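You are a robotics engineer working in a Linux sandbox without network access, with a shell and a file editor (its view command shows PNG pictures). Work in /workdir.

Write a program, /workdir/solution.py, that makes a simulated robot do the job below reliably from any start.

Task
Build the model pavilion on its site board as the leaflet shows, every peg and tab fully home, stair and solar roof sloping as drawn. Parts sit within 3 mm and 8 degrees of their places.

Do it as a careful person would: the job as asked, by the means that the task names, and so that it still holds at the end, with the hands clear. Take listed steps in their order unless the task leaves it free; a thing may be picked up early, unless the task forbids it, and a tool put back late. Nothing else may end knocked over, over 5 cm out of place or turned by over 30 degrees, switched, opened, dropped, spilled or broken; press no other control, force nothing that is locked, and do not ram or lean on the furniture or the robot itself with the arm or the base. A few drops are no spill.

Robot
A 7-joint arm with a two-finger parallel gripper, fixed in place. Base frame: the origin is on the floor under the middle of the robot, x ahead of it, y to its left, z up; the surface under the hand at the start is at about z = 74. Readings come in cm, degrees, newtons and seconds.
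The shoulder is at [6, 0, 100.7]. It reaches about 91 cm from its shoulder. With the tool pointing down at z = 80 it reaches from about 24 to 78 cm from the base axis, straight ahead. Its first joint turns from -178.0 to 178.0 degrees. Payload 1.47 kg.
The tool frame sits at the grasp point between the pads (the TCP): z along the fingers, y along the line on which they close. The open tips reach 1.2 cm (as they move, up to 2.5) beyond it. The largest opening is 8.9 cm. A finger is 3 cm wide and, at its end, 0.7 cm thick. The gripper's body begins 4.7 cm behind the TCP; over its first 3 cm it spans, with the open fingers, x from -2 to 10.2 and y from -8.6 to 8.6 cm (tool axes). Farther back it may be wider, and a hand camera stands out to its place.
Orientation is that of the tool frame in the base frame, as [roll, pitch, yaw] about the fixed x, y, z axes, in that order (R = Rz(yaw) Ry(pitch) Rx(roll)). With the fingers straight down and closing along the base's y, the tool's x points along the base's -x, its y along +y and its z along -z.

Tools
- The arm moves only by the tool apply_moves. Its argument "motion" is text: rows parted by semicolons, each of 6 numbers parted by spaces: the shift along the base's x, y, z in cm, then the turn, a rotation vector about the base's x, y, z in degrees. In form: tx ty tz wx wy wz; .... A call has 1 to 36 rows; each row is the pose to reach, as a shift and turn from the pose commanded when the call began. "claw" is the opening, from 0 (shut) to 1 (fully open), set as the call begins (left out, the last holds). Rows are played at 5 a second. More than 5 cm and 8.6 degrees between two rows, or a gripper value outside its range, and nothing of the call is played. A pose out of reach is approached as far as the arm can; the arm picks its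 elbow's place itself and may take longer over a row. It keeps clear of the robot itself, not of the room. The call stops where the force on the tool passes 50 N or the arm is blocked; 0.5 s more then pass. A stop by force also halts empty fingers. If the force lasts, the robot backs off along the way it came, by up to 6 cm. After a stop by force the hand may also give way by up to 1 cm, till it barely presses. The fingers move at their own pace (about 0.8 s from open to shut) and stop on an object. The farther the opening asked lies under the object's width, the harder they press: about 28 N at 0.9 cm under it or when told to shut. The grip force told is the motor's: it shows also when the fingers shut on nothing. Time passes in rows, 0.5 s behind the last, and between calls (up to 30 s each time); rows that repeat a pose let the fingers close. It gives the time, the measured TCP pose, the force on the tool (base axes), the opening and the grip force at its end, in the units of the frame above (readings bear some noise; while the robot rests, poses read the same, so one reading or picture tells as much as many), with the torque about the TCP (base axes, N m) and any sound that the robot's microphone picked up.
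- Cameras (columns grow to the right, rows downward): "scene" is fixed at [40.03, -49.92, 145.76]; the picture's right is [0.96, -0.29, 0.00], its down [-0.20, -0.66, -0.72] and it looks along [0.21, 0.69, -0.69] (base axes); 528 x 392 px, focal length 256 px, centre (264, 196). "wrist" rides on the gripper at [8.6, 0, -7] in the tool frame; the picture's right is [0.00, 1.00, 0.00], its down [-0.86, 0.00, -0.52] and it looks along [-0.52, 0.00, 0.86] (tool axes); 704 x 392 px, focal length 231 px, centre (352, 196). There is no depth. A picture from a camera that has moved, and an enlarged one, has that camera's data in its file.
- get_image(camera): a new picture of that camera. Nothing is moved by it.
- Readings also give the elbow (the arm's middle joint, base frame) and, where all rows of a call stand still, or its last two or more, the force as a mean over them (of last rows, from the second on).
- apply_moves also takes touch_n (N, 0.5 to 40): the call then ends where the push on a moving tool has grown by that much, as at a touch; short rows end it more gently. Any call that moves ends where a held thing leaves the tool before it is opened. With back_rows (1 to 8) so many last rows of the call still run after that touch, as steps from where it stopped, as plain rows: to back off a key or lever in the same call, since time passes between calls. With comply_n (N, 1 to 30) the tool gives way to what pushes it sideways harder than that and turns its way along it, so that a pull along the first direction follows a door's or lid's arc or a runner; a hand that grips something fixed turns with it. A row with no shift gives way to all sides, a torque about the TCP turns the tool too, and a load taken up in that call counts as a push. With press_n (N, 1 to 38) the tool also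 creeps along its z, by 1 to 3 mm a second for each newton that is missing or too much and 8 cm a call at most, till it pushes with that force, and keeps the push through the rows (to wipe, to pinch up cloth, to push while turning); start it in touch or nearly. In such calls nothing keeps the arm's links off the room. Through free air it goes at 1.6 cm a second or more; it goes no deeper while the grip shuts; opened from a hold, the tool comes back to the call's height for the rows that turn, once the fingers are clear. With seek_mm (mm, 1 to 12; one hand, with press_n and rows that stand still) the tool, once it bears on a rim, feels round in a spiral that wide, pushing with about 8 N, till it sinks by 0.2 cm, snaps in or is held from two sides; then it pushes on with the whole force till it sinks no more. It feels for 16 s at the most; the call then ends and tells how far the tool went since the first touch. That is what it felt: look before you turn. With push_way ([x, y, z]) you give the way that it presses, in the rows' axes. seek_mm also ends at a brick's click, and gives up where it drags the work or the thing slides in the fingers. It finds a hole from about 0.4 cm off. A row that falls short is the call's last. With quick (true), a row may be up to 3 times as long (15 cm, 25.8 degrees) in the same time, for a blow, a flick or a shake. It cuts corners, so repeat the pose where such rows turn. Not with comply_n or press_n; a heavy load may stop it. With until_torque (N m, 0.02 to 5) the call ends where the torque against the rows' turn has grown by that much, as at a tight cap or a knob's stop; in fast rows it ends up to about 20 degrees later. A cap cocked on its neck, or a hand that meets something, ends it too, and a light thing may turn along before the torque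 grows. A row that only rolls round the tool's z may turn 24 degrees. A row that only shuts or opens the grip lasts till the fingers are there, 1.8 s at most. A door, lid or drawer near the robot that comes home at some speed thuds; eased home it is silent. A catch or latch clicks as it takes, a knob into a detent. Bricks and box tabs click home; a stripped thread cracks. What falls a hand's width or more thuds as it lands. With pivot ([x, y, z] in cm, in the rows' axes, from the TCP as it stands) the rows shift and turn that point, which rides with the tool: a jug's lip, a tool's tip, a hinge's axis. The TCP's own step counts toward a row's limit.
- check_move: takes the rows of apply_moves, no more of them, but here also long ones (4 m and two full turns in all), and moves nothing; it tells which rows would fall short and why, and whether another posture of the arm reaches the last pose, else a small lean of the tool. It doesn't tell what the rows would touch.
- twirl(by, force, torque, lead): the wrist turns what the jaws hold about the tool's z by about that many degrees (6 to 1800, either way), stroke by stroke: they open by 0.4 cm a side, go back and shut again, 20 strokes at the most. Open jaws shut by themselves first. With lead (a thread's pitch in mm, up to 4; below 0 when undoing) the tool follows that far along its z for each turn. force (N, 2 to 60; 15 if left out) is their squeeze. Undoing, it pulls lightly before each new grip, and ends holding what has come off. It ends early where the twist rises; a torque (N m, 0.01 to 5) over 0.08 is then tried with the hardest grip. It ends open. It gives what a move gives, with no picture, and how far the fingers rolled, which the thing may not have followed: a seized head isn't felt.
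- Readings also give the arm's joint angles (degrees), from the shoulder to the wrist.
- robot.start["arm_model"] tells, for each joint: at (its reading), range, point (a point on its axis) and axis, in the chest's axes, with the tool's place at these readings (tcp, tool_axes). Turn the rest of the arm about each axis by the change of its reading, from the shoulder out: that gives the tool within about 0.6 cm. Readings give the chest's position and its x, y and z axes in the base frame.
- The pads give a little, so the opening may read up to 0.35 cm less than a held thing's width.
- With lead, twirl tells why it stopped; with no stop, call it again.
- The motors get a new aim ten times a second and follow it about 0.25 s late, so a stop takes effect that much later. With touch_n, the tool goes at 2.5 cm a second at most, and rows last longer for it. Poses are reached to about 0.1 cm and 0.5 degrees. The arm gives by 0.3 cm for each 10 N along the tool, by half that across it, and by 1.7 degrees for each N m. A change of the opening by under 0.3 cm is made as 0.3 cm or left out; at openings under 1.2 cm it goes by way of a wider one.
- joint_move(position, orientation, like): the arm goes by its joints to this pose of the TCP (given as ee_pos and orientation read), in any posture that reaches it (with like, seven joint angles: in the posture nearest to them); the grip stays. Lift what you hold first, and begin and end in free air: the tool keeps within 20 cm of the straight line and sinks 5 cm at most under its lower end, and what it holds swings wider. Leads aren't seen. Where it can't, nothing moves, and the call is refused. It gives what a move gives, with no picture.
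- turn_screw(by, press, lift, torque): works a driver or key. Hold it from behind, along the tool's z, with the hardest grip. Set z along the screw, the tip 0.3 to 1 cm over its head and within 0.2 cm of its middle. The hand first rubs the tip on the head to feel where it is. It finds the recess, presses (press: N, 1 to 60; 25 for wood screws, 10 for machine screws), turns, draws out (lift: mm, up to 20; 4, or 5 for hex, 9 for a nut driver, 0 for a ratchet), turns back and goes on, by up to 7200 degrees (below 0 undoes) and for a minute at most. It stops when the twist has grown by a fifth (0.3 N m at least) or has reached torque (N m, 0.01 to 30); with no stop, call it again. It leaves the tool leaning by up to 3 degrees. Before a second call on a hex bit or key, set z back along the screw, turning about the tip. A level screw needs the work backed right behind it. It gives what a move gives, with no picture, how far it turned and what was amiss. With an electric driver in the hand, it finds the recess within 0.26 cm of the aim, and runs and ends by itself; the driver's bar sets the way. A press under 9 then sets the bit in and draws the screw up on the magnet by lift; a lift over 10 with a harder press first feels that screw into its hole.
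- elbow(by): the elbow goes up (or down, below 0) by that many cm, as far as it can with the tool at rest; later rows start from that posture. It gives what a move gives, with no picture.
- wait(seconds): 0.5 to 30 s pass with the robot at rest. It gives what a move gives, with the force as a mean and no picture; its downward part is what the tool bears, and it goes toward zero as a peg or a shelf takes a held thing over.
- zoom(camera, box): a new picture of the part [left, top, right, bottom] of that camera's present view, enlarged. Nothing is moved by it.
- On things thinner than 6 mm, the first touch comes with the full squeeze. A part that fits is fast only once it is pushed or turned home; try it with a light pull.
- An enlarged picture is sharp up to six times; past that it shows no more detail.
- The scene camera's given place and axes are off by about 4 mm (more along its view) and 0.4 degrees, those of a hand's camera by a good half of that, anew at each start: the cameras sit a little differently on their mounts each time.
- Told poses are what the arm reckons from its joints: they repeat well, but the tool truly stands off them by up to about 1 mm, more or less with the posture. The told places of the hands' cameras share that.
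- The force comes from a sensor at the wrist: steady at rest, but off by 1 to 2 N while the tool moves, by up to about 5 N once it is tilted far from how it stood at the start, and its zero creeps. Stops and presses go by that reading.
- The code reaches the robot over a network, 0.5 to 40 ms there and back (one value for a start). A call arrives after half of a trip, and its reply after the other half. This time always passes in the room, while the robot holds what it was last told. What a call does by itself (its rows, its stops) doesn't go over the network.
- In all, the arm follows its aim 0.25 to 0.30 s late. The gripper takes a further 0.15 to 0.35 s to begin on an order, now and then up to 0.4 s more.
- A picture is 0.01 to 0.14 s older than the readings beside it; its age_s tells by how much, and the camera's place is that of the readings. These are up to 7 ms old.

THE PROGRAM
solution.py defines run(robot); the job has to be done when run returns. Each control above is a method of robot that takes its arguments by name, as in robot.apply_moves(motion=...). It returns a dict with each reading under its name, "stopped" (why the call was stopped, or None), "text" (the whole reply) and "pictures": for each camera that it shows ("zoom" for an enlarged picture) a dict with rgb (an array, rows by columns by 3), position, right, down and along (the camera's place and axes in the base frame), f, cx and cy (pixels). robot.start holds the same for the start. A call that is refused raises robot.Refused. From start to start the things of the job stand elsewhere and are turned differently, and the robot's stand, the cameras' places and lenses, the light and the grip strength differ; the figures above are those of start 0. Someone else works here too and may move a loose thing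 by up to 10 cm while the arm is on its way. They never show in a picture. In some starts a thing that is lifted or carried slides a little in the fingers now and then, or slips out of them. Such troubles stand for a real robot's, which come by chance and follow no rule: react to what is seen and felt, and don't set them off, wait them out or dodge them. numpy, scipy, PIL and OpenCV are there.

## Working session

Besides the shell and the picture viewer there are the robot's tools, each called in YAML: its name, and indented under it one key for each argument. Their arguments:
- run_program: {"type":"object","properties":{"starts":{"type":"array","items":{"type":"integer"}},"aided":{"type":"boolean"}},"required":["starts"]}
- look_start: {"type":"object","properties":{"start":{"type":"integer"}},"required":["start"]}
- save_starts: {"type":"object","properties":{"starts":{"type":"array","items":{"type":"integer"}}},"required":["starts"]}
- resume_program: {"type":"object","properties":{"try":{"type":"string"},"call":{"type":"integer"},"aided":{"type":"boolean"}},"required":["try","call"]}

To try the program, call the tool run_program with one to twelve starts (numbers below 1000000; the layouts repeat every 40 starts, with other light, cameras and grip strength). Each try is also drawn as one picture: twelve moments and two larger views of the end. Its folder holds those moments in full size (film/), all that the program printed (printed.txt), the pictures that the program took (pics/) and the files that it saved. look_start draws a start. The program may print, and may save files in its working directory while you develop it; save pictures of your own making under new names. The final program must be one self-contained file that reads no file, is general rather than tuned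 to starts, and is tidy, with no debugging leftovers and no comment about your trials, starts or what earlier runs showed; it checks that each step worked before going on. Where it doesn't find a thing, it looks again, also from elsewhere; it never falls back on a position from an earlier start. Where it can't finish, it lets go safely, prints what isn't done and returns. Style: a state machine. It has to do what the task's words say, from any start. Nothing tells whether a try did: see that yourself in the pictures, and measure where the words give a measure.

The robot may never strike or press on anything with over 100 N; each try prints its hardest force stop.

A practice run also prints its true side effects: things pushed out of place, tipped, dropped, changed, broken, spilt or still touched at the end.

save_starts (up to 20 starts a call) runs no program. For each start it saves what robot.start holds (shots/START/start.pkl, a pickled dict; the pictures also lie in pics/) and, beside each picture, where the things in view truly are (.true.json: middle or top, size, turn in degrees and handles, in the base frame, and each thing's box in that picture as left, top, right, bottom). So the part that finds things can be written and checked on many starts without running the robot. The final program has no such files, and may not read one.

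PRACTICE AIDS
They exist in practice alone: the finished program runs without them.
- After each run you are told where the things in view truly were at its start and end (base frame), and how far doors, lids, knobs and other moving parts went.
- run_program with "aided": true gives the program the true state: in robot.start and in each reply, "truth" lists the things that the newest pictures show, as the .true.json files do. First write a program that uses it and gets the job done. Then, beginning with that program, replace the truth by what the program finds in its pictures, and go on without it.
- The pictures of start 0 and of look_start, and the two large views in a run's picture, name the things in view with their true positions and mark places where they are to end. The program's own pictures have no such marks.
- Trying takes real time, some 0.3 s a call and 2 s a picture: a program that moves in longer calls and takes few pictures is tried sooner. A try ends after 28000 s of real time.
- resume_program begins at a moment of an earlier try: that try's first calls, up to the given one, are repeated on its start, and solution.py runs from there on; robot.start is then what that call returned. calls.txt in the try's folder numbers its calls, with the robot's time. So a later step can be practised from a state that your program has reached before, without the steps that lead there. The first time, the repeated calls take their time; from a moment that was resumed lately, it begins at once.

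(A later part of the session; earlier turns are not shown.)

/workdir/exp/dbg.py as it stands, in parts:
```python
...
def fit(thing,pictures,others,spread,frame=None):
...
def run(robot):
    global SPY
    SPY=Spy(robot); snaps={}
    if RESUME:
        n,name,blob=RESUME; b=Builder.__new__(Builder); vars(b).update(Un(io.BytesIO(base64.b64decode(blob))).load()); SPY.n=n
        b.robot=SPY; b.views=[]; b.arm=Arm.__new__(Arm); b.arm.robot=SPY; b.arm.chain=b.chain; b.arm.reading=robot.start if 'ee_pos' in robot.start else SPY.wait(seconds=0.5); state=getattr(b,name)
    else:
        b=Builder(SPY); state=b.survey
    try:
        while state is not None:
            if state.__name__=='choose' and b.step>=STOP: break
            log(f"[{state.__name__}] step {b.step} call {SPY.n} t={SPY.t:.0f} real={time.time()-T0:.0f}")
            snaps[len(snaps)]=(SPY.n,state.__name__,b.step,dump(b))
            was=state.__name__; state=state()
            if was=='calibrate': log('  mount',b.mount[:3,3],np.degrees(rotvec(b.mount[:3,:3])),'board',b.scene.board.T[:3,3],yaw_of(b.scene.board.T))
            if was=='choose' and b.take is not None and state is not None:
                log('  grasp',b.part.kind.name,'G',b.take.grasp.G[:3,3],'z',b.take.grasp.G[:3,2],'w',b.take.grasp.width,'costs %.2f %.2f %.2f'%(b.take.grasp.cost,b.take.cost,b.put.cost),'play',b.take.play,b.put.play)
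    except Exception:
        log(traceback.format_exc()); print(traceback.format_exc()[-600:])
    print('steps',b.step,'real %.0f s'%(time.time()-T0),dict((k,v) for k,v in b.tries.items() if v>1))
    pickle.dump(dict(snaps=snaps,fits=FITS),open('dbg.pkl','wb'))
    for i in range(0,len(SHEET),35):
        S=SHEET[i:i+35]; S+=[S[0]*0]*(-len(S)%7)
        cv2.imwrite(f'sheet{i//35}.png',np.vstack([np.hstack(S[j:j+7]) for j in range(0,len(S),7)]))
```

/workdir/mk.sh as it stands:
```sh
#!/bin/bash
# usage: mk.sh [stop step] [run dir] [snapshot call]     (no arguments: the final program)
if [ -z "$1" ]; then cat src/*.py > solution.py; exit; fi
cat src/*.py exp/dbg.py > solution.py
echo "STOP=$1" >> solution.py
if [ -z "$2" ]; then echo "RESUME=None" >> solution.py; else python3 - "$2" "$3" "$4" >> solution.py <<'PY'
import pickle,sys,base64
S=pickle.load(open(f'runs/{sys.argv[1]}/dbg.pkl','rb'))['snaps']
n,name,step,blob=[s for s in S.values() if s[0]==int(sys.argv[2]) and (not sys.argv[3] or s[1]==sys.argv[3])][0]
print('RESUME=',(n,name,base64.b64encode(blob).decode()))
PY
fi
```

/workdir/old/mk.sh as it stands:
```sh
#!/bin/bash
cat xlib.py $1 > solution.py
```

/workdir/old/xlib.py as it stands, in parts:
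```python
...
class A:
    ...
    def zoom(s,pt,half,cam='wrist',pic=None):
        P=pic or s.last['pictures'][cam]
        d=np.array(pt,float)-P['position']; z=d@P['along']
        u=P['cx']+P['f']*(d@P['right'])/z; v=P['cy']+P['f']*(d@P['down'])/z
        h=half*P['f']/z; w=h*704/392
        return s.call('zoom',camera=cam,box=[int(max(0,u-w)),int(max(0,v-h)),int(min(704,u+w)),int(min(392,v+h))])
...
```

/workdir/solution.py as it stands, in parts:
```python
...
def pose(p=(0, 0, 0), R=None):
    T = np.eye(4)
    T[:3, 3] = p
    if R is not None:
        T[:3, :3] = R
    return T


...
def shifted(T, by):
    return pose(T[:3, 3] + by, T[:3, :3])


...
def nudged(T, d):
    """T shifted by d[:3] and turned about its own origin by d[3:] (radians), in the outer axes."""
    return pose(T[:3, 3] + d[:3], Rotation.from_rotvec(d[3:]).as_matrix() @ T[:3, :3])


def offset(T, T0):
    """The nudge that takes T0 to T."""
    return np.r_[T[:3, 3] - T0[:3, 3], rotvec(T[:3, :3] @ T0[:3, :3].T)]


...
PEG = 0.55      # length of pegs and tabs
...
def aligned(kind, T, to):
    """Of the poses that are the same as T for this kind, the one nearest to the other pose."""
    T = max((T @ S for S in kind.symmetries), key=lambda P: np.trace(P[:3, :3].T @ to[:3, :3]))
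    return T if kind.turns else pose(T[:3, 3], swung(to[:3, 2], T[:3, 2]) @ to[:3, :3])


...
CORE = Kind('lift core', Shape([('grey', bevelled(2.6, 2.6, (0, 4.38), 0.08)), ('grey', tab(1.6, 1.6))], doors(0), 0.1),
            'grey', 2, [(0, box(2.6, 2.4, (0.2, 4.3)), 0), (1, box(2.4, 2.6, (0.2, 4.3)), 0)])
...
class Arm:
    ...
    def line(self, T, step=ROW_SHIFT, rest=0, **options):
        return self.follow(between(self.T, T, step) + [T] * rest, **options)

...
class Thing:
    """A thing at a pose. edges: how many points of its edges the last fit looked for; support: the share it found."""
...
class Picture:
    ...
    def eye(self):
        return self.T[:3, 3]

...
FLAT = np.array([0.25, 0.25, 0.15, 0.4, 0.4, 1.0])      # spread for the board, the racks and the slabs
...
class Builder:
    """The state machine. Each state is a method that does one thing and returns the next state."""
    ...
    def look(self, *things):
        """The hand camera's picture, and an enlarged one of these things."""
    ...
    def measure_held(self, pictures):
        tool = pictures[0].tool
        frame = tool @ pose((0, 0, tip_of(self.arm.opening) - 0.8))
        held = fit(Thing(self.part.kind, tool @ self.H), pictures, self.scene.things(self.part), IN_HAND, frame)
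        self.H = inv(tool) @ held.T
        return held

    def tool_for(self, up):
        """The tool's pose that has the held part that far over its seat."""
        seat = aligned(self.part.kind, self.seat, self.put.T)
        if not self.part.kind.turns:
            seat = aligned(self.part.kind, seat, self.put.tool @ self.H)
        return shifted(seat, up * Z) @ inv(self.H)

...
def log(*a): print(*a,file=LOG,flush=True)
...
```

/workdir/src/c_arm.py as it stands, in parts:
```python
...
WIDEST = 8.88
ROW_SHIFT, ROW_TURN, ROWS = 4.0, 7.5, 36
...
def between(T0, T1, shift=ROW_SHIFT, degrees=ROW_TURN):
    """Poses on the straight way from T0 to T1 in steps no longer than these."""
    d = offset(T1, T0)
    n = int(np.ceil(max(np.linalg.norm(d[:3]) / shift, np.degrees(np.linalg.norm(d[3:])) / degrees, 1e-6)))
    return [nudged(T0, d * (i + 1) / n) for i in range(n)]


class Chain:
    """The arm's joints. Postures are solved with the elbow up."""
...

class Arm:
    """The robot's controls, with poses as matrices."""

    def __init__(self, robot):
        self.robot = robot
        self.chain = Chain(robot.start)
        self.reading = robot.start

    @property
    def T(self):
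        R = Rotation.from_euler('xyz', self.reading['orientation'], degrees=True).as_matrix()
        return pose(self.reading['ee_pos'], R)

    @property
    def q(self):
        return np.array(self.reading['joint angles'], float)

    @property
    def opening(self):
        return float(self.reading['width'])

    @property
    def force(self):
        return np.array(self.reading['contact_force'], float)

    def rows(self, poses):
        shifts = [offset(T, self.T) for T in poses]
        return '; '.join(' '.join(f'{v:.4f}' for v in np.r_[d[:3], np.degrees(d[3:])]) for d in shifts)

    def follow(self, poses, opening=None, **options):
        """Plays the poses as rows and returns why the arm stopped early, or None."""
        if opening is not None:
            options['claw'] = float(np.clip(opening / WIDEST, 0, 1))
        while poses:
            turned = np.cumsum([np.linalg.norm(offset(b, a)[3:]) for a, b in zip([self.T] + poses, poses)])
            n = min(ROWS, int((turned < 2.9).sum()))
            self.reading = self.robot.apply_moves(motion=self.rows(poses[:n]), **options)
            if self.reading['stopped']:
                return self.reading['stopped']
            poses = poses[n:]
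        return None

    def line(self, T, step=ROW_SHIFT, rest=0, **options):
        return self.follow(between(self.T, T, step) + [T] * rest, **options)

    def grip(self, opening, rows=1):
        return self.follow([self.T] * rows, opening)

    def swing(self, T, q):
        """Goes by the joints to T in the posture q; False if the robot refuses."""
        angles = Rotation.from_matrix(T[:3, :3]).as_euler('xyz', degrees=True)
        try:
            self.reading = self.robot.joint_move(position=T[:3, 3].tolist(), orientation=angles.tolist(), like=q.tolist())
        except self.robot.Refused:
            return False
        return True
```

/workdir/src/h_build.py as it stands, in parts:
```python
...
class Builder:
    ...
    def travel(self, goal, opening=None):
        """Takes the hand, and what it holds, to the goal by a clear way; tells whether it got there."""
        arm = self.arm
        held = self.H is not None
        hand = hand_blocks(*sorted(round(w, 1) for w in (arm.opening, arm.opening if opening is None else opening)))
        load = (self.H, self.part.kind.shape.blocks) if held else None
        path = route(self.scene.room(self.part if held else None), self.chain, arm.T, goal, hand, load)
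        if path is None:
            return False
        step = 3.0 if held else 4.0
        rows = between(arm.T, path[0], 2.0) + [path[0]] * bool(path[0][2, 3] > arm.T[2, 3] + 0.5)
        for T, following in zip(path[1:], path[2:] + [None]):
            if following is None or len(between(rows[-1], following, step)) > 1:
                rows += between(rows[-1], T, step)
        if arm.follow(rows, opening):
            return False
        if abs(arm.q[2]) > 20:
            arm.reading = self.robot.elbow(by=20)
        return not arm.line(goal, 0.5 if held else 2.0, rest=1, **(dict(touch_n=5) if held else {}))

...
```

resume_program:
  try: "010_start1"
  call: 102

```text
start 1: the program ran to its end; ended at 120 s after 17 calls; force stops 0; side effects: none; picture: runs/011_start1/film.png
truly, at the start (base frame, cm): model site board middle [38.5, 2.3, 74.9], turned -3.0 degrees; grey lift core middle [57.6, -8.0, 76.5], turned -46.0 degrees; white column middle [27.5, 36.0, 77.2], turned -90.0 degrees; white column middle [27.5, 31.0, 77.2], turned -90.0 degrees; white column middle [27.5, 26.0, 77.2], turned -90.0 degrees; white column middle [27.5, 21.0, 77.2], turned -90.0 degrees; orange wall middle [33.0, 35.0, 76.9], turned -90.0 degrees; yellow end wall middle [33.3, -21.5, 77.2], turned -91.0 degrees; teal window screen middle [27.5, -25.0, 76.9], turned -91.0 degrees; round tree middle [32.8, 51.6, 76.8], turned -72.0 degrees; orange wall middle [33.0, 27.8, 76.9], turned -90.0 degrees; yellow end wall middle [33.2, -26.0, 77.2], turned -91.0 degrees; teal window screen middle [23.5, -24.9, 76.9], turned -91.0 degrees; round tree middle [33.3, 44.9, 76.8], turned -82.0 degrees; pointed tree middle [48.7, 20.4, 77.5], turned -106.0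 degrees; red stair middle [45.7, -38.8, 76.8], turned -160.0 degrees
truly, at the end (base frame, cm): model site board middle [38.5, 2.3, 74.9], turned -3.0 degrees; grey lift core middle [30.9, 4.0, 77.1], turned 32.0 degrees; white column middle [27.5, 36.0, 77.2], turned -90.0 degrees; white column middle [27.5, 31.0, 77.2], turned -90.0 degrees; white column middle [27.5, 26.0, 77.2], turned -90.0 degrees; white column middle [27.5, 21.0, 77.2], turned -90.0 degrees; orange wall middle [33.0, 35.0, 76.9], turned -90.0 degrees; yellow end wall middle [33.3, -21.5, 77.2], turned -91.0 degrees; teal window screen middle [27.5, -25.0, 76.9], turned -91.0 degrees; round tree middle [32.8, 51.6, 76.8], turned -72.0 degrees; orange wall middle [33.0, 27.8, 76.9], turned -90.0 degrees; yellow end wall middle [33.2, -26.0, 77.2], turned -91.0 degrees; teal window screen middle [23.5, -24.9, 76.9], turned -91.0 degrees; round tree middle [33.3, 44.9, 76.8], turned -82.0 degrees; pointed tree middle [48.7, 20.4, 77.5], turned -106.0 degrees; white upper floor middle [56.2, 32.7, 76.5], turned 41.0 degrees
steps 1 real 78 s {}
```

```bash
cd /workdir && cut -c1-260 runs/011_start1/log.txt | grep -v '^   #'
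```

```text
[insert] step 0 call 102 t=0 real=60
   up 0.7 d [-0.02  0.02  0.79] [0.03 0.15 0.15] F [ 0.1 -0.2 -0.6] M [0.03, 0.02, 0.01]
   up 0.6 d [ 0.08 -0.05  0.6 ] [0.03 0.15 0.15] F [-0.2  0.  -0.2] M [-0.01, -0.03, 0.01]
   up 0.55 d [-0.02  0.03  0.49] [-0.19 -0.24 -0.45] F [ 0.2  0.  -0.4] M [0.0, 0.02, 0.01]
   up 0.5 d [-0.01  0.03  0.48] [0.03 0.15 0.15] F [ 0.3 -0.1 -0.8] M [0.01, 0.05, 0.01]
   up 0.45 d [-0.01  0.03  0.49] [0.03 0.15 0.05] F [ 0.1 -0.1 -0.5] M [0.01, 0.01, 0.0]
   up 0.4 d [ 0.03 -0.08  0.47] [ 0.19 -0.66  0.06] F [ 0.5 -0.4  2.2] M [-0.04, -0.05, 0.0]
   up 0.3 d [0.07 0.02 0.49] [-0.07  0.15  0.05] F [-0.3 -1.4  4.9] M [-0.04, -0.05, -0.01]
t: 112.1
ee_pos: [36.22, 3.93, 80.67]
orientation: [179.4, -0.3, -2.9]
contact_force: [-0.3, -1.4, 4.9]
mean force: [-0.17, -1.46, 4.9]
moment: [-0.04, -0.05, -0.01]
width: 2.6
grip_force: 27.6
joint angles: [10.1, -13.5, -2.6, 161.9, -2.4, 31.5, 12.5]
elbow: [4.3, -0.51, 130.39]
joints allow a turn about the tool's z of: [210.0, -230.0]
chest position: [-0.01, -0.01, 100.69]
chest axes: [[1.0, 0.0, 0.0001], [0.0, 1.0, 0.0], [-0.0001, 0.0, 1.0]]
   up 0.2 d [0.08 0.01 0.49] [0.13 0.04 0.15] F [-2.1 -0.7 11.6] M [0.07, -0.01, 0.02]
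   up 0.1 d [0.08 0.04 0.49] [ 0.02 -0.15 -0.35] F [-4.2 -0.3 20.2] M [0.11, 0.04, 0.04]
   up 0.0 d [0.13 0.02 0.45] [ 0.12 -0.16  0.25] F [-7.4 -0.5 32.1] M [0.09, 0.09, 0.03]
[release] step 0 call 115 t=116 real=74
[check] step 0 call 117 t=120 real=76
  fit[check] #119 lift core: d=[-0.41 -0.29  0.01] r=[1.31 0.75 0.1 ] sup=0.31 n=277 at [35.72  3.59 75.8 ] tilt 1.5
```

View /workdir/runs/011_start1/sheet0.png

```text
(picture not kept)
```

```bash
cd /workdir && ls runs/011_start1/pics runs/011_start1/film; cat runs/011_start1/calls.txt | tail -8; python3 - <<'EOF'
import cv2,glob,numpy as np
F=sorted(glob.glob('runs/011_start1/pics/*zoom.png')); print(F)
a=cv2.imread(F[-2]); b=cv2.imread(F[-1]); print(a.shape,b.shape)
cv2.imwrite('tmp/a.png',np.vstack([cv2.resize(a,(1056,588)),cv2.resize(b,(1056,588))]))
EOF
```

```text
runs/011_start1/film:
00_0s.png
01_6s.png
02_18s.png
03_24s.png
04_34s.png
05_45s.png
06_53s.png
07_92s.png
08_99s.png
09_105s.png
10_120s.png
11_120s.png

runs/011_start1/pics:
128_wrist.json
128_wrist.png
129_zoom.json
129_zoom.png
133_wrist.json
133_wrist.png
134_zoom.json
134_zoom.png
112 114.8 s apply_moves
113 116.2 s apply_moves
114 116.2 s get_image
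115 116.2 s zoom
116 118.0 s apply_moves
117 119.7 s apply_moves
118 119.7 s get_image
119 119.8 s zoom
['runs/011_start1/pics/129_zoom.png', 'runs/011_start1/pics/134_zoom.png']
(392, 704, 3) (392, 704, 3)
```

View /workdir/tmp/a.png

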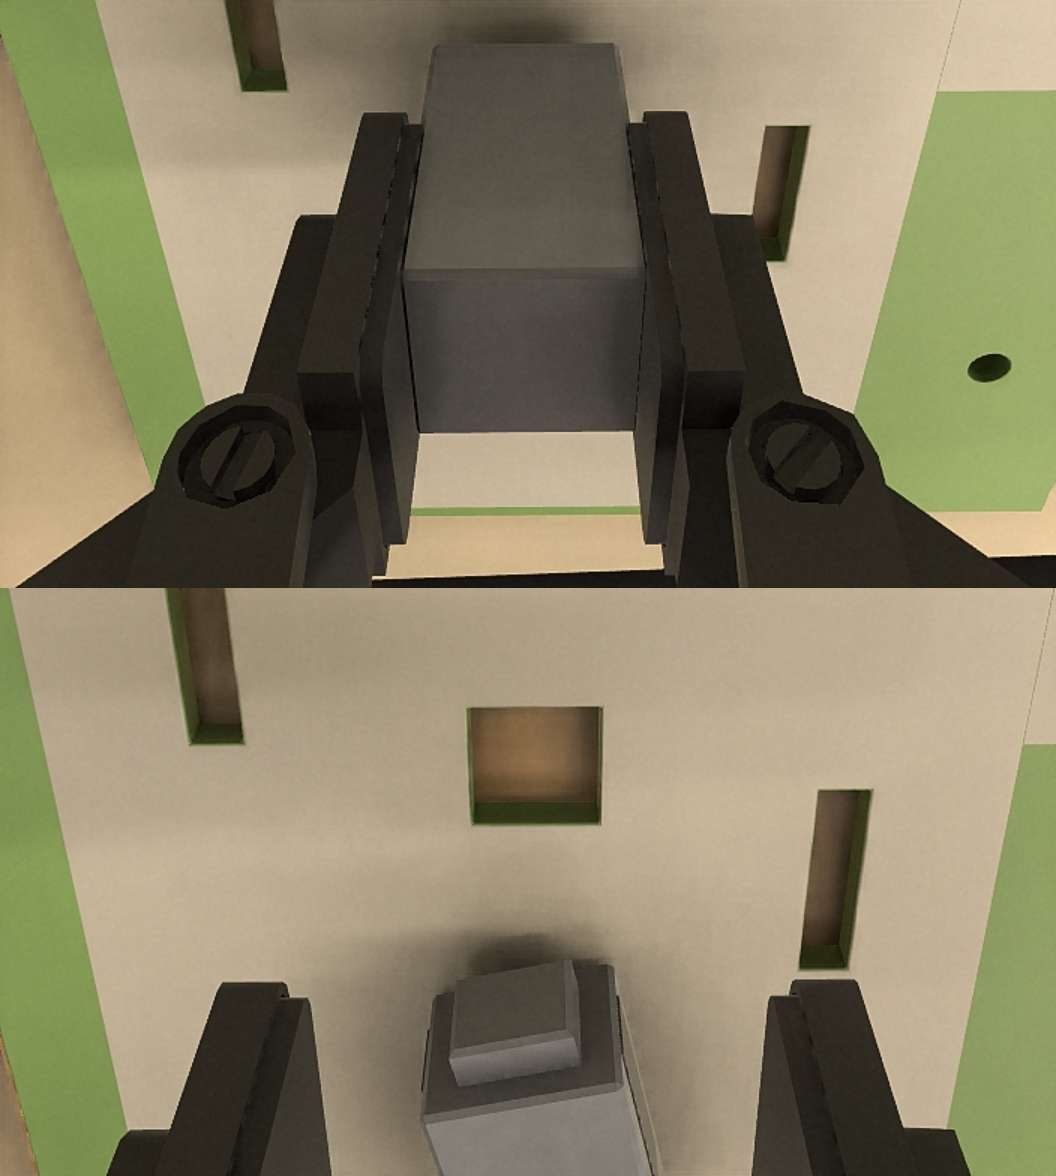

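```bash
cd /workdir && cat > exp/x1.py <<'EOF'

def insert(self):
    arm=self.arm
    def rep(tag):
        d=offset(arm.T,self.tool_for(0))
        log('  ==',tag,'t',arm.reading['t'],'d',d[:3],np.degrees(d[3:]),'F',arm.force,'M',arm.reading['moment'],arm.reading['stopped'])
    first=True
    for off in ((0,0),(0.12,0),(0,-0.12),(-0.2,0.1),(0.25,0.2)):
        for mode in ('seek','comply'):
            T=shifted(self.tool_for(PEG+0.15),np.r_[off,0])
            arm.line(shifted(T,0.5*Z),0.3,rest=1); arm.line(T,0.3,rest=1)
            rep(f'{off} {mode} start')
            if mode=='seek':
                arm.reading=self.robot.apply_moves(motion='0 0 0 0 0 0;0 0 0 0 0 0',press_n=10,seek_mm=3,push_way=[0,0,-1])
            else:
                arm.reading=self.robot.apply_moves(motion=';'.join(f'0 0 {-0.08*i:.2f} 0 0 0' for i in range(1,15)),comply_n=1,touch_n=10)
            rep(f'{off} {mode} end')
            if first or mode=='seek': log(arm.reading['text'].split('t: ')[0][:400], '|', arm.reading['text'].split('chest axes')[-1][60:500], list(arm.reading) if first else '')
            first=False
            arm.reading=self.robot.apply_moves(motion='0 0 0.3 0 0 0;0 0 0.6 0 0 0;0 0 0.9 0 0 0;0 0 1.2 0 0 0;0 0 1.5 0 0 0')
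            rep('lifted')
    self.measure_held(self.look(self.part))
    return None
Builder.insert=insert
EOF
./mk.sh 1 010_start1 102 insert && cat exp/x1.py >> solution.py
```

```text
(no output)
```

resume_program:
  try: "010_start1"
  call: 102

```text
start 1: the program ran to its end; ended at 195 s after 42 calls; force stops 0; side effects: pv core is still touched; picture: runs/012_start1/film.png
truly, at the start (base frame, cm): model site board middle [38.5, 2.3, 74.9], turned -3.0 degrees; grey lift core middle [57.6, -8.0, 76.5], turned -46.0 degrees; white column middle [27.5, 36.0, 77.2], turned -90.0 degrees; white column middle [27.5, 31.0, 77.2], turned -90.0 degrees; white column middle [27.5, 26.0, 77.2], turned -90.0 degrees; white column middle [27.5, 21.0, 77.2], turned -90.0 degrees; orange wall middle [33.0, 35.0, 76.9], turned -90.0 degrees; yellow end wall middle [33.3, -21.5, 77.2], turned -91.0 degrees; teal window screen middle [27.5, -25.0, 76.9], turned -91.0 degrees; round tree middle [32.8, 51.6, 76.8], turned -72.0 degrees; orange wall middle [33.0, 27.8, 76.9], turned -90.0 degrees; yellow end wall middle [33.2, -26.0, 77.2], turned -91.0 degrees; teal window screen middle [23.5, -24.9, 76.9], turned -91.0 degrees; round tree middle [33.3, 44.9, 76.8], turned -82.0 degrees; pointed tree middle [48.7, 20.4, 77.5], turned -106.0 degrees; red stair middle [45.7, -38.8, 76.8], turned -160.0 degrees
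truly, at the end (base frame, cm): model site board middle [38.1, 2.5, 74.9], turned -3.0 degrees; grey lift core middle [36.5, 4.1, 79.8], turned -3.0 degrees; white column middle [27.5, 36.0, 77.2], turned -90.0 degrees; white column middle [27.5, 31.0, 77.2], turned -90.0 degrees; white column middle [27.5, 26.0, 77.2], turned -90.0 degrees; white column middle [27.5, 21.0, 77.2], turned -90.0 degrees; orange wall middle [33.0, 35.0, 76.9], turned -90.0 degrees; yellow end wall middle [33.3, -21.5, 77.2], turned -91.0 degrees; teal window screen middle [27.5, -25.0, 76.9], turned -91.0 degrees; round tree middle [32.8, 51.6, 76.8], turned -72.0 degrees; orange wall middle [33.0, 27.8, 76.9], turned -90.0 degrees; yellow end wall middle [33.2, -26.0, 77.2], turned -91.0 degrees; teal window screen middle [23.5, -24.9, 76.9], turned -91.0 degrees; round tree middle [33.3, 44.9, 76.8], turned -82.0 degrees; pointed tree middle [48.7, 20.4, 77.5], turned -106.0 degrees; white upper floor middle [56.2, 32.7, 76.5], turned 41.0 degrees
steps 0 real 80 s {}
```

```bash
cd /workdir && cut -c1-420 runs/012_start1/log.txt | grep -v '^   #'
```

```text
[insert] step 0 call 102 t=0 real=1
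  == (0, 0) seek start t 103.8 d [ 0.06 -0.06  0.68] [ 0.12 -0.16 -0.15] F [-0.2  0.1 -0.3] M [-0.01, -0.03, 0.01] None
  == (0, 0) seek end t 110.2 d [-0.27 -0.03 -0.09] [ 0.84  0.2  -0.04] F [0.7 0.1 0.5] M [-0.03, -0.02, 0.0] stopped in row 2: it sank and bears again, or is held from two sides; the commanded pose is now the measured one
 | d in row 2: it sank and bears again, or is held from two sides; the commanded pose is now the measured one ['stopped', 'text', 't', 'ee_pos', 'orientation', 'contact_force', 'mean force', 'moment', 'width', 'grip_force', 'joint angles', 'elbow', "joints allow a turn about the tool's z of", 'the tool went since the first touch', 'chest position', 'chest axes', 'stopped in row 2', 'pictures']
  == lifted t 111.7 d [-0.3  -0.    1.47] [0.84 0.21 0.06] F [ 0.3  0.  -0.7] M [-0.01, 0.06, 0.01] None
  == (0, 0) comply start t 114.0 d [ 0.01 -0.02  0.61] [-0.09 -0.35 -0.05] F [ 0.5 -0.3 -0.5] M [0.03, 0.07, 0.01] None
  == (0, 0) comply end t 116.2 d [0.13 0.04 0.47] [-0.19 -0.34 -0.05] F [-0.3 -0.1  0.3] M [0.01, -0.03, 0.01] stopped in row 9: the force on the tool changed by as much as was asked; the commanded pose now lies on the row's line, as far along as the tool got
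  == lifted t 117.8 d [0.16 0.05 1.96] [-0.09 -0.35 -0.05] F [ 0.  -0.4 -0.7] M [0.05, 0.01, 0.0] None
  == (0.12, 0) seek start t 120.2 d [0.06 0.01 0.7 ] [ 0.13  0.04 -0.05] F [ 0.1  0.3 -0.3] M [-0.05, 0.01, 0.01] None
  == (0.12, 0) seek end t 126.4 d [-0.36  0.09 -0.12] [0.35 0.43 0.05] F [-0.4 -0.1  0.7] M [-0.01, -0.02, 0.0] stopped in row 2: it sank and bears again, or is held from two sides; the commanded pose is now the measured one
 | 
stopped in row 2: it sank and bears again, or is held from two sides; the commanded pose is now the measured one 
  == lifted t 128.0 d [-0.26  0.09  1.4 ] [0.35 0.43 0.05] F [ 0.5  0.  -0.3] M [0.0, 0.08, 0.0] None
  == (0.12, 0) comply start t 130.3 d [ 0.16 -0.05  0.69] [ 0.12 -0.06  0.05] F [ 0.1 -0.1 -0.5] M [0.02, 0.03, 0.01] None
  == (0.12, 0) comply end t 132.6 d [0.2  0.01 0.44] [-0.27  0.16 -0.05] F [0.1 0.4 0.7] M [-0.06, 0.07, 0.01] stopped in row 9: the force on the tool changed by as much as was asked; the commanded pose now lies on the row's line, as far along as the tool got
  == lifted t 134.1 d [ 0.23 -0.03  2.01] [-0.27  0.06 -0.05] F [ 0.   0.2 -0.1] M [-0.04, 0.01, 0.0] None
  == (0, -0.12) seek start t 136.6 d [-0.04 -0.15  0.72] [-0.27  0.06 -0.05] F [ 0.1  0.  -0.4] M [0.0, 0.01, 0.01] None
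  == (0, -0.12) seek end t 143.2 d [-0.39  0.12 -0.11] [0.34 0.23 0.06] F [ 0.3 -0.1 -0.1] M [0.02, 0.04, 0.01] stopped in row 2: it sank and bears again, or is held from two sides; the commanded pose is now the measured one
 | 
stopped in row 2: it sank and bears again, or is held from two sides; the commanded pose is now the measured one 
  == lifted t 144.8 d [-0.39  0.11  1.38] [ 0.34  0.23 -0.04] F [-0.2  0.3 -1. ] M [-0.04, -0.04, 0.0] None
  == (0, -0.12) comply start t 147.1 d [-0.03 -0.18  0.66] [ 0.02 -0.15  0.05] F [ 0.4 -0.3 -0.4] M [0.03, 0.05, 0.01] None
  == (0, -0.12) comply end t 149.3 d [ 0.1  -0.14  0.44] [ 0.02 -0.15  0.05] F [-0.6 -0.1  1.6] M [0.0, 0.04, 0.01] stopped in row 9: the force on the tool changed by as much as was asked; the commanded pose now lies on the row's line, as far along as the tool got
  == lifted t 150.8 d [ 0.16 -0.13  1.91] [ 0.02 -0.15  0.05] F [-0.1  0.2 -1. ] M [-0.03, -0.01, 0.0] None
  == (-0.2, 0.1) seek start t 153.3 d [-0.23  0.05  0.73] [ 0.02 -0.15  0.05] F [ 0.4 -0.1 -0.3] M [0.0, 0.06, 0.01] None
  == (-0.2, 0.1) seek end t 159.6 d [-0.51  0.12 -0.14] [0.43 0.03 0.06] F [ 0.4 -0.2  0.7] M [-0.02, 0.01, 0.0] stopped in row 2: it sank and bears again, or is held from two sides; the commanded pose is now the measured one
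 | d in row 2: it sank and bears again, or is held from two sides; the commanded pose is now the measured one 
  == lifted t 161.2 d [-0.43  0.16  1.4 ] [0.43 0.03 0.06] F [-0.1  0.  -0.6] M [-0.01, -0.02, 0.02] None
  == (-0.2, 0.1) comply start t 163.4 d [-0.27  0.09  0.69] [0.33 0.13 0.06] F [ 0.1 -0.1  0. ] M [0.01, 0.01, 0.0] None
  == (-0.2, 0.1) comply end t 166.0 d [-0.16  0.1   0.43] [ 0.42 -0.07  0.06] F [-0.2 -0.6  0.6] M [0.06, 0.02, 0.01] stopped in row 11: the force on the tool changed by as much as was asked; the commanded pose now lies on the row's line, as far along as the tool got
  == lifted t 167.6 d [-0.11  0.1   1.9 ] [ 0.42 -0.07  0.06] F [ 0.3 -0.2 -0.7] M [0.03, 0.03, 0.0] None
  == (0.25, 0.2) seek start t 170.1 d [0.28 0.19 0.69] [-0.07  0.15  0.05] F [ 0.1  0.2 -0.3] M [-0.03, 0.02, 0.01] None
  == (0.25, 0.2) seek end t 187.2 d [0.33 0.17 0.41] [ 0.29 -0.67 -0.44] F [ 1.8 -0.7  6.3] M [0.03, -0.05, -0.01] None
 |  
  == lifted t 188.8 d [0.06 0.12 1.46] [ 0.11 -0.26  0.35] F [ 0.3  0.1 -0.7] M [-0.03, 0.05, 0.01] None
  == (0.25, 0.2) comply start t 191.1 d [0.27 0.24 0.72] [0.33 0.13 0.26] F [ 0.2 -0.2 -0.8] M [0.01, 0.03, 0.01] None
  == (0.25, 0.2) comply end t 193.6 d [0.29 0.25 0.42] [0.34 0.23 0.26] F [-0.1 -0.6  0.4] M [0.08, 0.03, 0.01] stopped in row 10: the force on the tool changed by as much as was asked; the commanded pose now lies on the row's line, as far along as the tool got
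  == lifted t 195.1 d [0.35 0.2  1.98] [0.33 0.13 0.26] F [ 0.3  0.2 -0.9] M [-0.03, 0.05, 0.0] None
  fit[measure_held] #144 lift core: d=[ 0.01  0.01 -0.13] r=[-0.23  0.54 -0.01] sup=0.90 n=123 at [36.61  4.12 77.87] tilt 0.5
```

```bash
cd /workdir && cat > exp/x1.py <<'EOF'

def insert(self):
    arm=self.arm
    arm.line(shifted(arm.T,4*Z),1.0,rest=2)
    T0=arm.T; cmd=np.zeros(6)
    def go(tag,rows,**k):
        nonlocal cmd
        rows=[np.r_[r,np.zeros(6-len(r))] for r in rows]
        arm.reading=self.robot.apply_moves(motion=';'.join(' '.join(f'{v:.4f}' for v in r) for r in rows),**k)
        cmd=cmd+rows[-1]; d=offset(arm.T,T0); d[3:]=np.degrees(d[3:])
        log('  ==',tag,'cmd',cmd[:3],'err',(d-cmd)[:3],(d-cmd)[3:],'q',arm.q)
    for i in range(3): go('rest',[(0,0,0)]*5)
    for i in range(8): go('down .1',[(0,0,-0.1)])
    for i in range(3): go('down .5',[(0,0,-0.1*k) for k in range(1,6)])
    for i in range(2): go('rest',[(0,0,0)]*10)
    for i in range(3): go('up .7',[(0,0,0.1*k) for k in range(1,8)])
    for i in range(3): go('down .5 fast',[(0,0,-0.5)])
    for i in range(8): go('x+.03',[(0.03,0,0)])
    for i in range(8): go('x-.03',[(-0.03,0,0)])
    for i in range(8): go('y+.03',[(0,0.03,0)])
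    for i in range(8): go('y-.03',[(0,-0.03,0)])
    for i in range(4): go('dither',[(0.3,0.3,0.3),(-0.25,-0.25,-0.25),(0.2,0.2,0.2),(-0.15,-0.15,-0.15),(0.1,0.1,0.1),(-.05,-.05,-.05),(0,0,0)])
    return None
Builder.insert=insert
EOF
./mk.sh 1 010_start1 102 insert && cat exp/x1.py >> solution.py
```

```text
(no output)
```

resume_program:
  try: "010_start1"
  call: 102

```text
start 1: the program ran to its end; ended at 164 s after 59 calls; force stops 0; side effects: pv core is still touched; picture: runs/013_start1/film.png
truly, at the start (base frame, cm): model site board middle [38.5, 2.3, 74.9], turned -3.0 degrees; grey lift core middle [57.6, -8.0, 76.5], turned -46.0 degrees; white column middle [27.5, 36.0, 77.2], turned -90.0 degrees; white column middle [27.5, 31.0, 77.2], turned -90.0 degrees; white column middle [27.5, 26.0, 77.2], turned -90.0 degrees; white column middle [27.5, 21.0, 77.2], turned -90.0 degrees; orange wall middle [33.0, 35.0, 76.9], turned -90.0 degrees; yellow end wall middle [33.3, -21.5, 77.2], turned -91.0 degrees; teal window screen middle [27.5, -25.0, 76.9], turned -91.0 degrees; round tree middle [32.8, 51.6, 76.8], turned -72.0 degrees; orange wall middle [33.0, 27.8, 76.9], turned -90.0 degrees; yellow end wall middle [33.2, -26.0, 77.2], turned -91.0 degrees; teal window screen middle [23.5, -24.9, 76.9], turned -91.0 degrees; round tree middle [33.3, 44.9, 76.8], turned -82.0 degrees; pointed tree middle [48.7, 20.4, 77.5], turned -106.0 degrees; red stair middle [45.7, -38.8, 76.8], turned -160.0 degrees
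truly, at the end (base frame, cm): model site board middle [38.5, 2.3, 74.9], turned -3.0 degrees; grey lift core middle [36.2, 4.0, 80.9], turned -3.0 degrees; white column middle [27.5, 36.0, 77.2], turned -90.0 degrees; white column middle [27.5, 31.0, 77.2], turned -90.0 degrees; white column middle [27.5, 26.0, 77.2], turned -90.0 degrees; white column middle [27.5, 21.0, 77.2], turned -90.0 degrees; orange wall middle [33.0, 35.0, 76.9], turned -90.0 degrees; yellow end wall middle [33.3, -21.5, 77.2], turned -91.0 degrees; teal window screen middle [27.5, -25.0, 76.9], turned -91.0 degrees; round tree middle [32.8, 51.6, 76.8], turned -72.0 degrees; orange wall middle [33.0, 27.8, 76.9], turned -90.0 degrees; yellow end wall middle [33.2, -26.0, 77.2], turned -91.0 degrees; teal window screen middle [23.5, -24.9, 76.9], turned -91.0 degrees; round tree middle [33.3, 44.9, 76.8], turned -82.0 degrees; pointed tree middle [48.7, 20.4, 77.5], turned -106.0 degrees; white upper floor middle [56.2, 32.7, 76.5], turned 41.0 degrees
steps 0 real 43 s {}
```

```bash
cd /workdir && cut -c1-420 runs/013_start1/log.txt | grep -v '^   #'
```

```text
[insert] step 0 call 102 t=0 real=0
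  == rest cmd [0. 0. 0.] err [-0.01 -0.01 -0.01] [0. 0. 0.] q [ 10.1 -22.   -2.7 159.8  -1.8  42.   12. ]
  == rest cmd [0. 0. 0.] err [-0.01 -0.01 -0.01] [0. 0. 0.] q [ 10.1 -22.   -2.7 159.8  -1.8  42.   12. ]
  == rest cmd [0. 0. 0.] err [-0.01 -0.01 -0.01] [0. 0. 0.] q [ 10.1 -22.   -2.7 159.8  -1.8  42.   12. ]
  == down .1 cmd [ 0.   0.  -0.1] err [ 0.01 -0.01 -0.02] [0. 0. 0.] q [ 10.1 -21.8  -2.7 159.9  -1.8  41.7  12. ]
  == down .1 cmd [ 0.   0.  -0.2] err [ 0.   -0.01  0.08] [0. 0. 0.] q [ 10.1 -21.9  -2.7 159.9  -1.8  41.7  12. ]
  == down .1 cmd [ 0.   0.  -0.3] err [0.06 0.   0.04] [0. 0. 0.] q [ 10.1 -21.5  -2.8 159.9  -1.8  41.3  12. ]
  == down .1 cmd [ 0.   0.  -0.4] err [ 0.05 -0.02  0.02] [0. 0. 0.] q [ 10.1 -21.3  -2.8 160.   -1.8  41.1  12. ]
  == down .1 cmd [ 0.   0.  -0.5] err [ 0.09 -0.01  0.02] [0. 0. 0.] q [ 10.1 -21.1  -2.8 160.   -1.8  40.8  12. ]
  == down .1 cmd [ 0.   0.  -0.6] err [ 0.08 -0.01  0.  ] [0. 0. 0.] q [ 10.1 -20.9  -2.8 160.1  -1.8  40.6  12. ]
  == down .1 cmd [ 0.   0.  -0.7] err [ 0.04 -0.02 -0.02] [0. 0. 0.] q [ 10.1 -20.8  -2.8 160.2  -1.8  40.3  12. ]
  == down .1 cmd [ 0.   0.  -0.8] err [ 0.06  0.   -0.02] [0. 0. 0.] q [ 10.1 -20.6  -2.8 160.3  -1.8  40.   12. ]
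  == down .5 cmd [ 0.   0.  -1.3] err [ 0.07  0.   -0.03] [0. 0. 0.] q [ 10.1 -19.7  -2.8 160.6  -1.8  38.9  12. ]
  == down .5 cmd [ 0.   0.  -1.8] err [ 0.11 -0.02  0.01] [0. 0. 0.] q [ 10.1 -18.7  -2.8 160.8  -1.8  37.7  12. ]
  == down .5 cmd [ 0.   0.  -2.3] err [ 0.05 -0.03  0.06] [0. 0. 0.] q [ 10.1 -18.   -2.8 161.2  -1.8  36.6  12. ]
  == rest cmd [ 0.   0.  -2.3] err [ 0.04 -0.01  0.06] [0. 0. 0.] q [ 10.1 -18.   -2.8 161.2  -1.8  36.6  12. ]
  == rest cmd [ 0.   0.  -2.3] err [ 0.04 -0.01  0.06] [0. 0. 0.] q [ 10.1 -18.   -2.8 161.2  -1.8  36.6  12. ]
  == up .7 cmd [ 0.   0.  -1.6] err [0.04 0.01 0.06] [0. 0. 0.] q [ 10.1 -19.3  -2.7 160.8  -1.8  38.3  12. ]
  == up .7 cmd [ 0.   0.  -0.9] err [0.02 0.   0.05] [0. 0. 0.] q [ 10.1 -20.5  -2.7 160.3  -1.8  39.9  12. ]
  == up .7 cmd [ 0.   0.  -0.2] err [ 0.02  0.   -0.02] [0. 0. 0.] q [ 10.  -21.6  -2.7 159.9  -1.8  41.4  12. ]
  == down .5 fast cmd [ 0.   0.  -0.7] err [ 0.03 -0.02  0.06] [0. 0. 0.] q [ 10.  -20.9  -2.7 160.2  -1.8  40.5  12. ]
  == down .5 fast cmd [ 0.   0.  -1.2] err [0.07 0.   0.03] [0. 0. 0.] q [ 10.  -19.9  -2.7 160.5  -1.8  39.2  12. ]
  == down .5 fast cmd [ 0.   0.  -1.7] err [ 0.05 -0.01 -0.  ] [0. 0. 0.] q [ 10.  -19.   -2.7 160.8  -1.8  37.9  12. ]
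  == x+.03 cmd [ 0.03  0.   -1.7 ] err [ 0.01 -0.01 -0.01] [0. 0. 0.] q [ 10.  -19.   -2.7 160.9  -1.8  37.9  12. ]
  == x+.03 cmd [ 0.06  0.   -1.7 ] err [-0.02 -0.01 -0.  ] [0. 0. 0.] q [ 10.  -19.   -2.7 160.9  -1.8  37.9  12. ]
  == x+.03 cmd [ 0.09  0.   -1.7 ] err [0.11 0.04 0.01] [0. 0. 0.] q [ 10.  -18.7  -2.7 160.6  -1.7  37.9  12. ]
  == x+.03 cmd [ 0.12  0.   -1.7 ] err [0.07 0.04 0.01] [0. 0. 0.] q [ 10.  -18.7  -2.7 160.6  -1.7  37.9  12. ]
  == x+.03 cmd [ 0.15  0.   -1.7 ] err [0.04 0.04 0.01] [0. 0. 0.] q [ 10.  -18.7  -2.7 160.6  -1.7  37.9  12. ]
  == x+.03 cmd [ 0.18  0.   -1.7 ] err [ 0.1  -0.03 -0.02] [0. 0. 0.] q [ 10.  -18.5  -2.8 160.4  -1.8  37.8  11.9]
  == x+.03 cmd [ 0.21  0.   -1.7 ] err [ 0.07 -0.03 -0.01] [0. 0. 0.] q [ 10.  -18.5  -2.8 160.5  -1.8  37.8  11.9]
  == x+.03 cmd [ 0.24  0.   -1.7 ] err [ 0.04 -0.02 -0.01] [0. 0. 0.] q [ 10.  -18.5  -2.8 160.5  -1.8  37.8  11.9]
  == x-.03 cmd [ 0.21  0.   -1.7 ] err [ 0.07 -0.03 -0.01] [0. 0. 0.] q [ 10.  -18.5  -2.8 160.5  -1.8  37.8  11.9]
  == x-.03 cmd [ 0.18  0.   -1.7 ] err [ 0.1  -0.02 -0.01] [0. 0. 0.] q [ 10.  -18.5  -2.8 160.5  -1.8  37.8  11.9]
  == x-.03 cmd [ 0.15  0.   -1.7 ] err [ 0.13 -0.03 -0.01] [0. 0. 0.] q [ 10.  -18.5  -2.8 160.5  -1.8  37.8  11.9]
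  == x-.03 cmd [ 0.12  0.   -1.7 ] err [ 0.05  0.03 -0.02] [0. 0. 0.] q [ 10.  -18.7  -2.7 160.6  -1.7  37.8  12. ]
  == x-.03 cmd [ 0.09  0.   -1.7 ] err [ 0.08  0.03 -0.02] [0. 0. 0.] q [ 10.  -18.7  -2.7 160.6  -1.7  37.8  12. ]
  == x-.03 cmd [ 0.06  0.   -1.7 ] err [ 0.11  0.03 -0.02] [0. 0. 0.] q [ 10.  -18.7  -2.7 160.6  -1.7  37.8  12. ]
  == x-.03 cmd [ 0.03  0.   -1.7 ] err [ 0.02 -0.04 -0.02] [0. 0. 0.] q [ 10.  -19.   -2.7 160.9  -1.8  37.9  11.9]
  == x-.03 cmd [ 0.   0.  -1.7] err [ 0.07 -0.04 -0.01] [0. 0. 0.] q [ 10.  -19.   -2.7 160.9  -1.8  37.9  11.9]
  == y+.03 cmd [ 0.    0.03 -1.7 ] err [ 0.07 -0.07 -0.01] [0. 0. 0.] q [ 10.  -19.   -2.7 160.9  -1.8  37.9  11.9]
  == y+.03 cmd [ 0.    0.06 -1.7 ] err [ 0.1   0.01 -0.  ] [0. 0. 0.] q [ 10.1 -18.8  -2.6 160.7  -1.7  37.9  12.1]
  == y+.03 cmd [ 0.    0.09 -1.7 ] err [ 0.09 -0.02 -0.01] [0. 0. 0.] q [ 10.1 -18.9  -2.6 160.7  -1.7  37.8  12.1]
  == y+.03 cmd [ 0.    0.12 -1.7 ] err [ 0.09 -0.05 -0.01] [0. 0. 0.] q [ 10.1 -18.9  -2.6 160.7  -1.7  37.8  12.1]
  == y+.03 cmd [ 0.    0.15 -1.7 ] err [ 0.   -0.   -0.02] [0. 0. 0.] q [ 10.1 -19.   -2.5 160.9  -1.7  37.9  12.2]
  == y+.03 cmd [ 0.    0.18 -1.7 ] err [ 0.09  0.04 -0.02] [0. 0. 0.] q [ 10.2 -18.9  -2.4 160.8  -1.6  37.8  12.3]
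  == y+.03 cmd [ 0.    0.21 -1.7 ] err [ 0.07 -0.   -0.03] [0. 0. 0.] q [ 10.2 -18.9  -2.4 160.8  -1.6  37.8  12.3]
  == y+.03 cmd [ 0.    0.24 -1.7 ] err [ 0.08 -0.03 -0.02] [0. 0. 0.] q [ 10.2 -18.9  -2.4 160.8  -1.6  37.8  12.3]
  == y-.03 cmd [ 0.    0.21 -1.7 ] err [ 0.08 -0.   -0.02] [0. 0. 0.] q [ 10.2 -18.9  -2.4 160.8  -1.6  37.8  12.3]
  == y-.03 cmd [ 0.    0.18 -1.7 ] err [ 0.07  0.03 -0.02] [0. 0. 0.] q [ 10.2 -18.9  -2.4 160.8  -1.6  37.8  12.3]
  == y-.03 cmd [ 0.    0.15 -1.7 ] err [ 0.08  0.06 -0.02] [0. 0. 0.] q [ 10.2 -18.9  -2.4 160.8  -1.6  37.8  12.3]
  == y-.03 cmd [ 0.    0.12 -1.7 ] err [ 0.   -0.01  0.06] [0. 0. 0.] q [ 10.1 -19.2  -2.5 160.9  -1.7  38.1  12.1]
  == y-.03 cmd [ 0.    0.09 -1.7 ] err [ 0.1  -0.03  0.09] [ 0.1  -0.01  0.  ] q [ 10.1 -19.   -2.6 160.7  -1.7  38.   12. ]
  == y-.03 cmd [ 0.    0.06 -1.7 ] err [ 0.08 -0.    0.08] [0. 0. 0.] q [ 10.1 -19.   -2.6 160.7  -1.7  38.   12.1]
  == y-.03 cmd [ 0.    0.03 -1.7 ] err [0.08 0.03 0.08] [0. 0. 0.] q [ 10.1 -19.   -2.6 160.7  -1.7  38.   12.1]
  == y-.03 cmd [ 0.   0.  -1.7] err [ 0.03 -0.03  0.05] [0. 0. 0.] q [ 10.  -19.2  -2.7 160.9  -1.8  38.1  11.9]
  == dither cmd [ 0.   0.  -1.7] err [ 0.08 -0.07  0.05] [0. 0. 0.] q [  9.9 -19.1  -2.7 160.8  -1.8  38.   11.8]
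  == dither cmd [ 0.   0.  -1.7] err [ 0.06 -0.02 -0.  ] [0. 0. 0.] q [  9.9 -19.   -2.6 160.8  -1.7  37.9  11.9]
  == dither cmd [ 0.   0.  -1.7] err [ 0.1  -0.03 -0.01] [0. 0. 0.] q [  9.9 -18.9  -2.6 160.8  -1.7  37.9  11.9]
  == dither cmd [ 0.   0.  -1.7] err [ 0.09 -0.01  0.01] [0. 0. 0.] q [  9.9 -19.   -2.5 160.8  -1.7  37.9  11.9]
```

```bash
cd /workdir && python3 - <<'EOF'
import re
s=open('src/c_arm.py').read()
i=s.index('class Arm:')
s=s[:i]+'''class Arm:
    """The robot's controls, with poses as matrices.

    Rows count from the commanded pose, which the arm reaches only to the nearest step of about a millimetre.
    So that pose is tracked as the aim, and the readings only correct it by and by.
    """

    def __init__(self, robot):
        self.robot = robot
        self.chain = Chain(robot.start)
        self.reading = robot.start
        self.aim = self.T

    @property
    def T(self):
        R = Rotation.from_euler('xyz', self.reading['orientation'], degrees=True).as_matrix()
        return pose(self.reading['ee_pos'], R)

    @property
    def q(self):
        return np.array(self.reading['joint angles'], float)

    @property
    def opening(self):
        return float(self.reading['width'])

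    @property
    def force(self):
        return np.array(self.reading['contact_force'], float)

    def note(self, reading, aim=None):
        """Takes in a reply; aim: the pose that the call commanded, if it is known."""
        self.reading = reading
        d = np.full(6, np.inf) if aim is None or reading['stopped'] else offset(self.T, aim)
        self.aim = nudged(aim, 0.2 * d) if np.linalg.norm(d[:3]) < 0.25 and np.linalg.norm(d[3:]) < 0.02 else self.T
        return reading['stopped']

    def rows(self, poses):
        shifts = [offset(T, self.aim) for T in poses]
        return '; '.join(' '.join(f'{v:.4f}' for v in np.r_[d[:3], np.degrees(d[3:])]) for d in shifts)

    def follow(self, poses, opening=None, **options):
        """Plays the poses as rows and returns why the arm stopped early, or None."""
        if opening is not None:
            options['claw'] = float(np.clip(opening / WIDEST, 0, 1))
        while poses:
            turned = np.cumsum([np.linalg.norm(offset(b, a)[3:]) for a, b in zip([self.aim] + poses, poses)])
            n = min(ROWS, int((turned < 2.9).sum()))
            if self.note(self.robot.apply_moves(motion=self.rows(poses[:n]), **options), poses[n - 1]):
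                return self.reading['stopped']
            poses = poses[n:]
        return None

    def line(self, T, step=ROW_SHIFT, rest=0, **options):
        return self.follow(between(self.aim, T, step) + [T] * rest, **options)

    def grip(self, opening, rows=1):
        return self.follow([self.aim] * rows, opening)

    def swing(self, T, q):
        """Goes by the joints to T in the posture q; False if the robot refuses."""
        angles = Rotation.from_matrix(T[:3, :3]).as_euler('xyz', degrees=True)
        try:
            self.note(self.robot.joint_move(position=T[:3, 3].tolist(), orientation=angles.tolist(), like=q.tolist()))
        except self.robot.Refused:
            return False
        return True
'''
open('src/c_arm.py','w').write(s)
s=open('src/h_build.py').read()
s=s.replace("arm.reading = self.robot.elbow(by=20)","arm.note(self.robot.elbow(by=20))")
open('src/h_build.py','w').write(s)
s=open('exp/dbg.py').read()
s=s.replace("state=getattr(b,name)","b.arm.aim=b.arm.T; state=getattr(b,name)")
open('exp/dbg.py','w').write(s)
EOF
cat > exp/x1.py <<'EOF'

def insert(self):
    arm=self.arm
    def peg():
        d=offset(arm.T@self.H,aligned(CORE,self.seat,arm.T@self.H)); return d[:3],np.degrees(d[3:])
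    for ax in (0,1):
      for v in np.arange(-0.36,0.3,0.06):
        off=np.eye(3)[ax]*v+(np.array([-0.1,0,0]) if ax else 0)
        T=shifted(self.tool_for(PEG+0.2),off)
        arm.line(shifted(arm.aim,Z*max(T[2,3]-arm.aim[2,3],0.01)),0.3)
        arm.line(T,0.3); a=peg()[0]
        st=arm.line(shifted(T,-1.1*Z),0.1,touch_n=2.5)
        log('  ==',ax,'%.2f'%v,'hover',a,'end',*peg(),arm.force,bool(st))
    arm.line(shifted(arm.aim,1.5*Z),0.3)
    p=self.look(self.part); self.measure_held(p); fit(self.scene.board,p,[Thing(CORE,arm.T@self.H)],FLAT)
    return None
Builder.insert=insert
EOF
./mk.sh 1 010_start1 102 insert && cat exp/x1.py >> solution.py
```

```text
(no output)
```

resume_program:
  try: "010_start1"
  call: 102

```text
start 1: the program ran to its end; ended at 180 s after 69 calls; force stops 0; side effects: pv core is still touched; picture: runs/014_start1/film.png
truly, at the start (base frame, cm): model site board middle [38.5, 2.3, 74.9], turned -3.0 degrees; grey lift core middle [57.6, -8.0, 76.5], turned -46.0 degrees; white column middle [27.5, 36.0, 77.2], turned -90.0 degrees; white column middle [27.5, 31.0, 77.2], turned -90.0 degrees; white column middle [27.5, 26.0, 77.2], turned -90.0 degrees; white column middle [27.5, 21.0, 77.2], turned -90.0 degrees; orange wall middle [33.0, 35.0, 76.9], turned -90.0 degrees; yellow end wall middle [33.3, -21.5, 77.2], turned -91.0 degrees; teal window screen middle [27.5, -25.0, 76.9], turned -91.0 degrees; round tree middle [32.8, 51.6, 76.8], turned -72.0 degrees; orange wall middle [33.0, 27.8, 76.9], turned -90.0 degrees; yellow end wall middle [33.2, -26.0, 77.2], turned -91.0 degrees; teal window screen middle [23.5, -24.9, 76.9], turned -91.0 degrees; round tree middle [33.3, 44.9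, 76.8], turned -82.0 degrees; pointed tree middle [48.7, 20.4, 77.5], turned -106.0 degrees; red stair middle [45.7, -38.8, 76.8], turned -160.0 degrees
truly, at the end (base frame, cm): model site board middle [38.5, 2.3, 74.9], turned -3.0 degrees; grey lift core middle [36.0, 4.2, 79.8], turned -2.0 degrees; white column middle [27.5, 36.0, 77.2], turned -90.0 degrees; white column middle [27.5, 31.0, 77.2], turned -90.0 degrees; white column middle [27.5, 26.0, 77.2], turned -90.0 degrees; white column middle [27.5, 21.0, 77.2], turned -90.0 degrees; orange wall middle [33.0, 35.0, 76.9], turned -90.0 degrees; yellow end wall middle [33.3, -21.5, 77.2], turned -91.0 degrees; teal window screen middle [27.5, -25.0, 76.9], turned -91.0 degrees; round tree middle [32.8, 51.6, 76.8], turned -72.0 degrees; orange wall middle [33.0, 27.8, 76.9], turned -90.0 degrees; yellow end wall middle [33.2, -26.0, 77.2], turned -91.0 degrees; teal window screen middle [23.5, -24.9, 76.9], turned -91.0 degrees; round tree middle [33.3, 44.9, 76.8], turned -82.0 degrees; pointed tree middle [48.7, 20.4, 77.5], turned -106.0 degrees; white upper floor middle [56.2, 32.7, 76.5], turned 41.0 degrees
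steps 0 real 58 s {}
```

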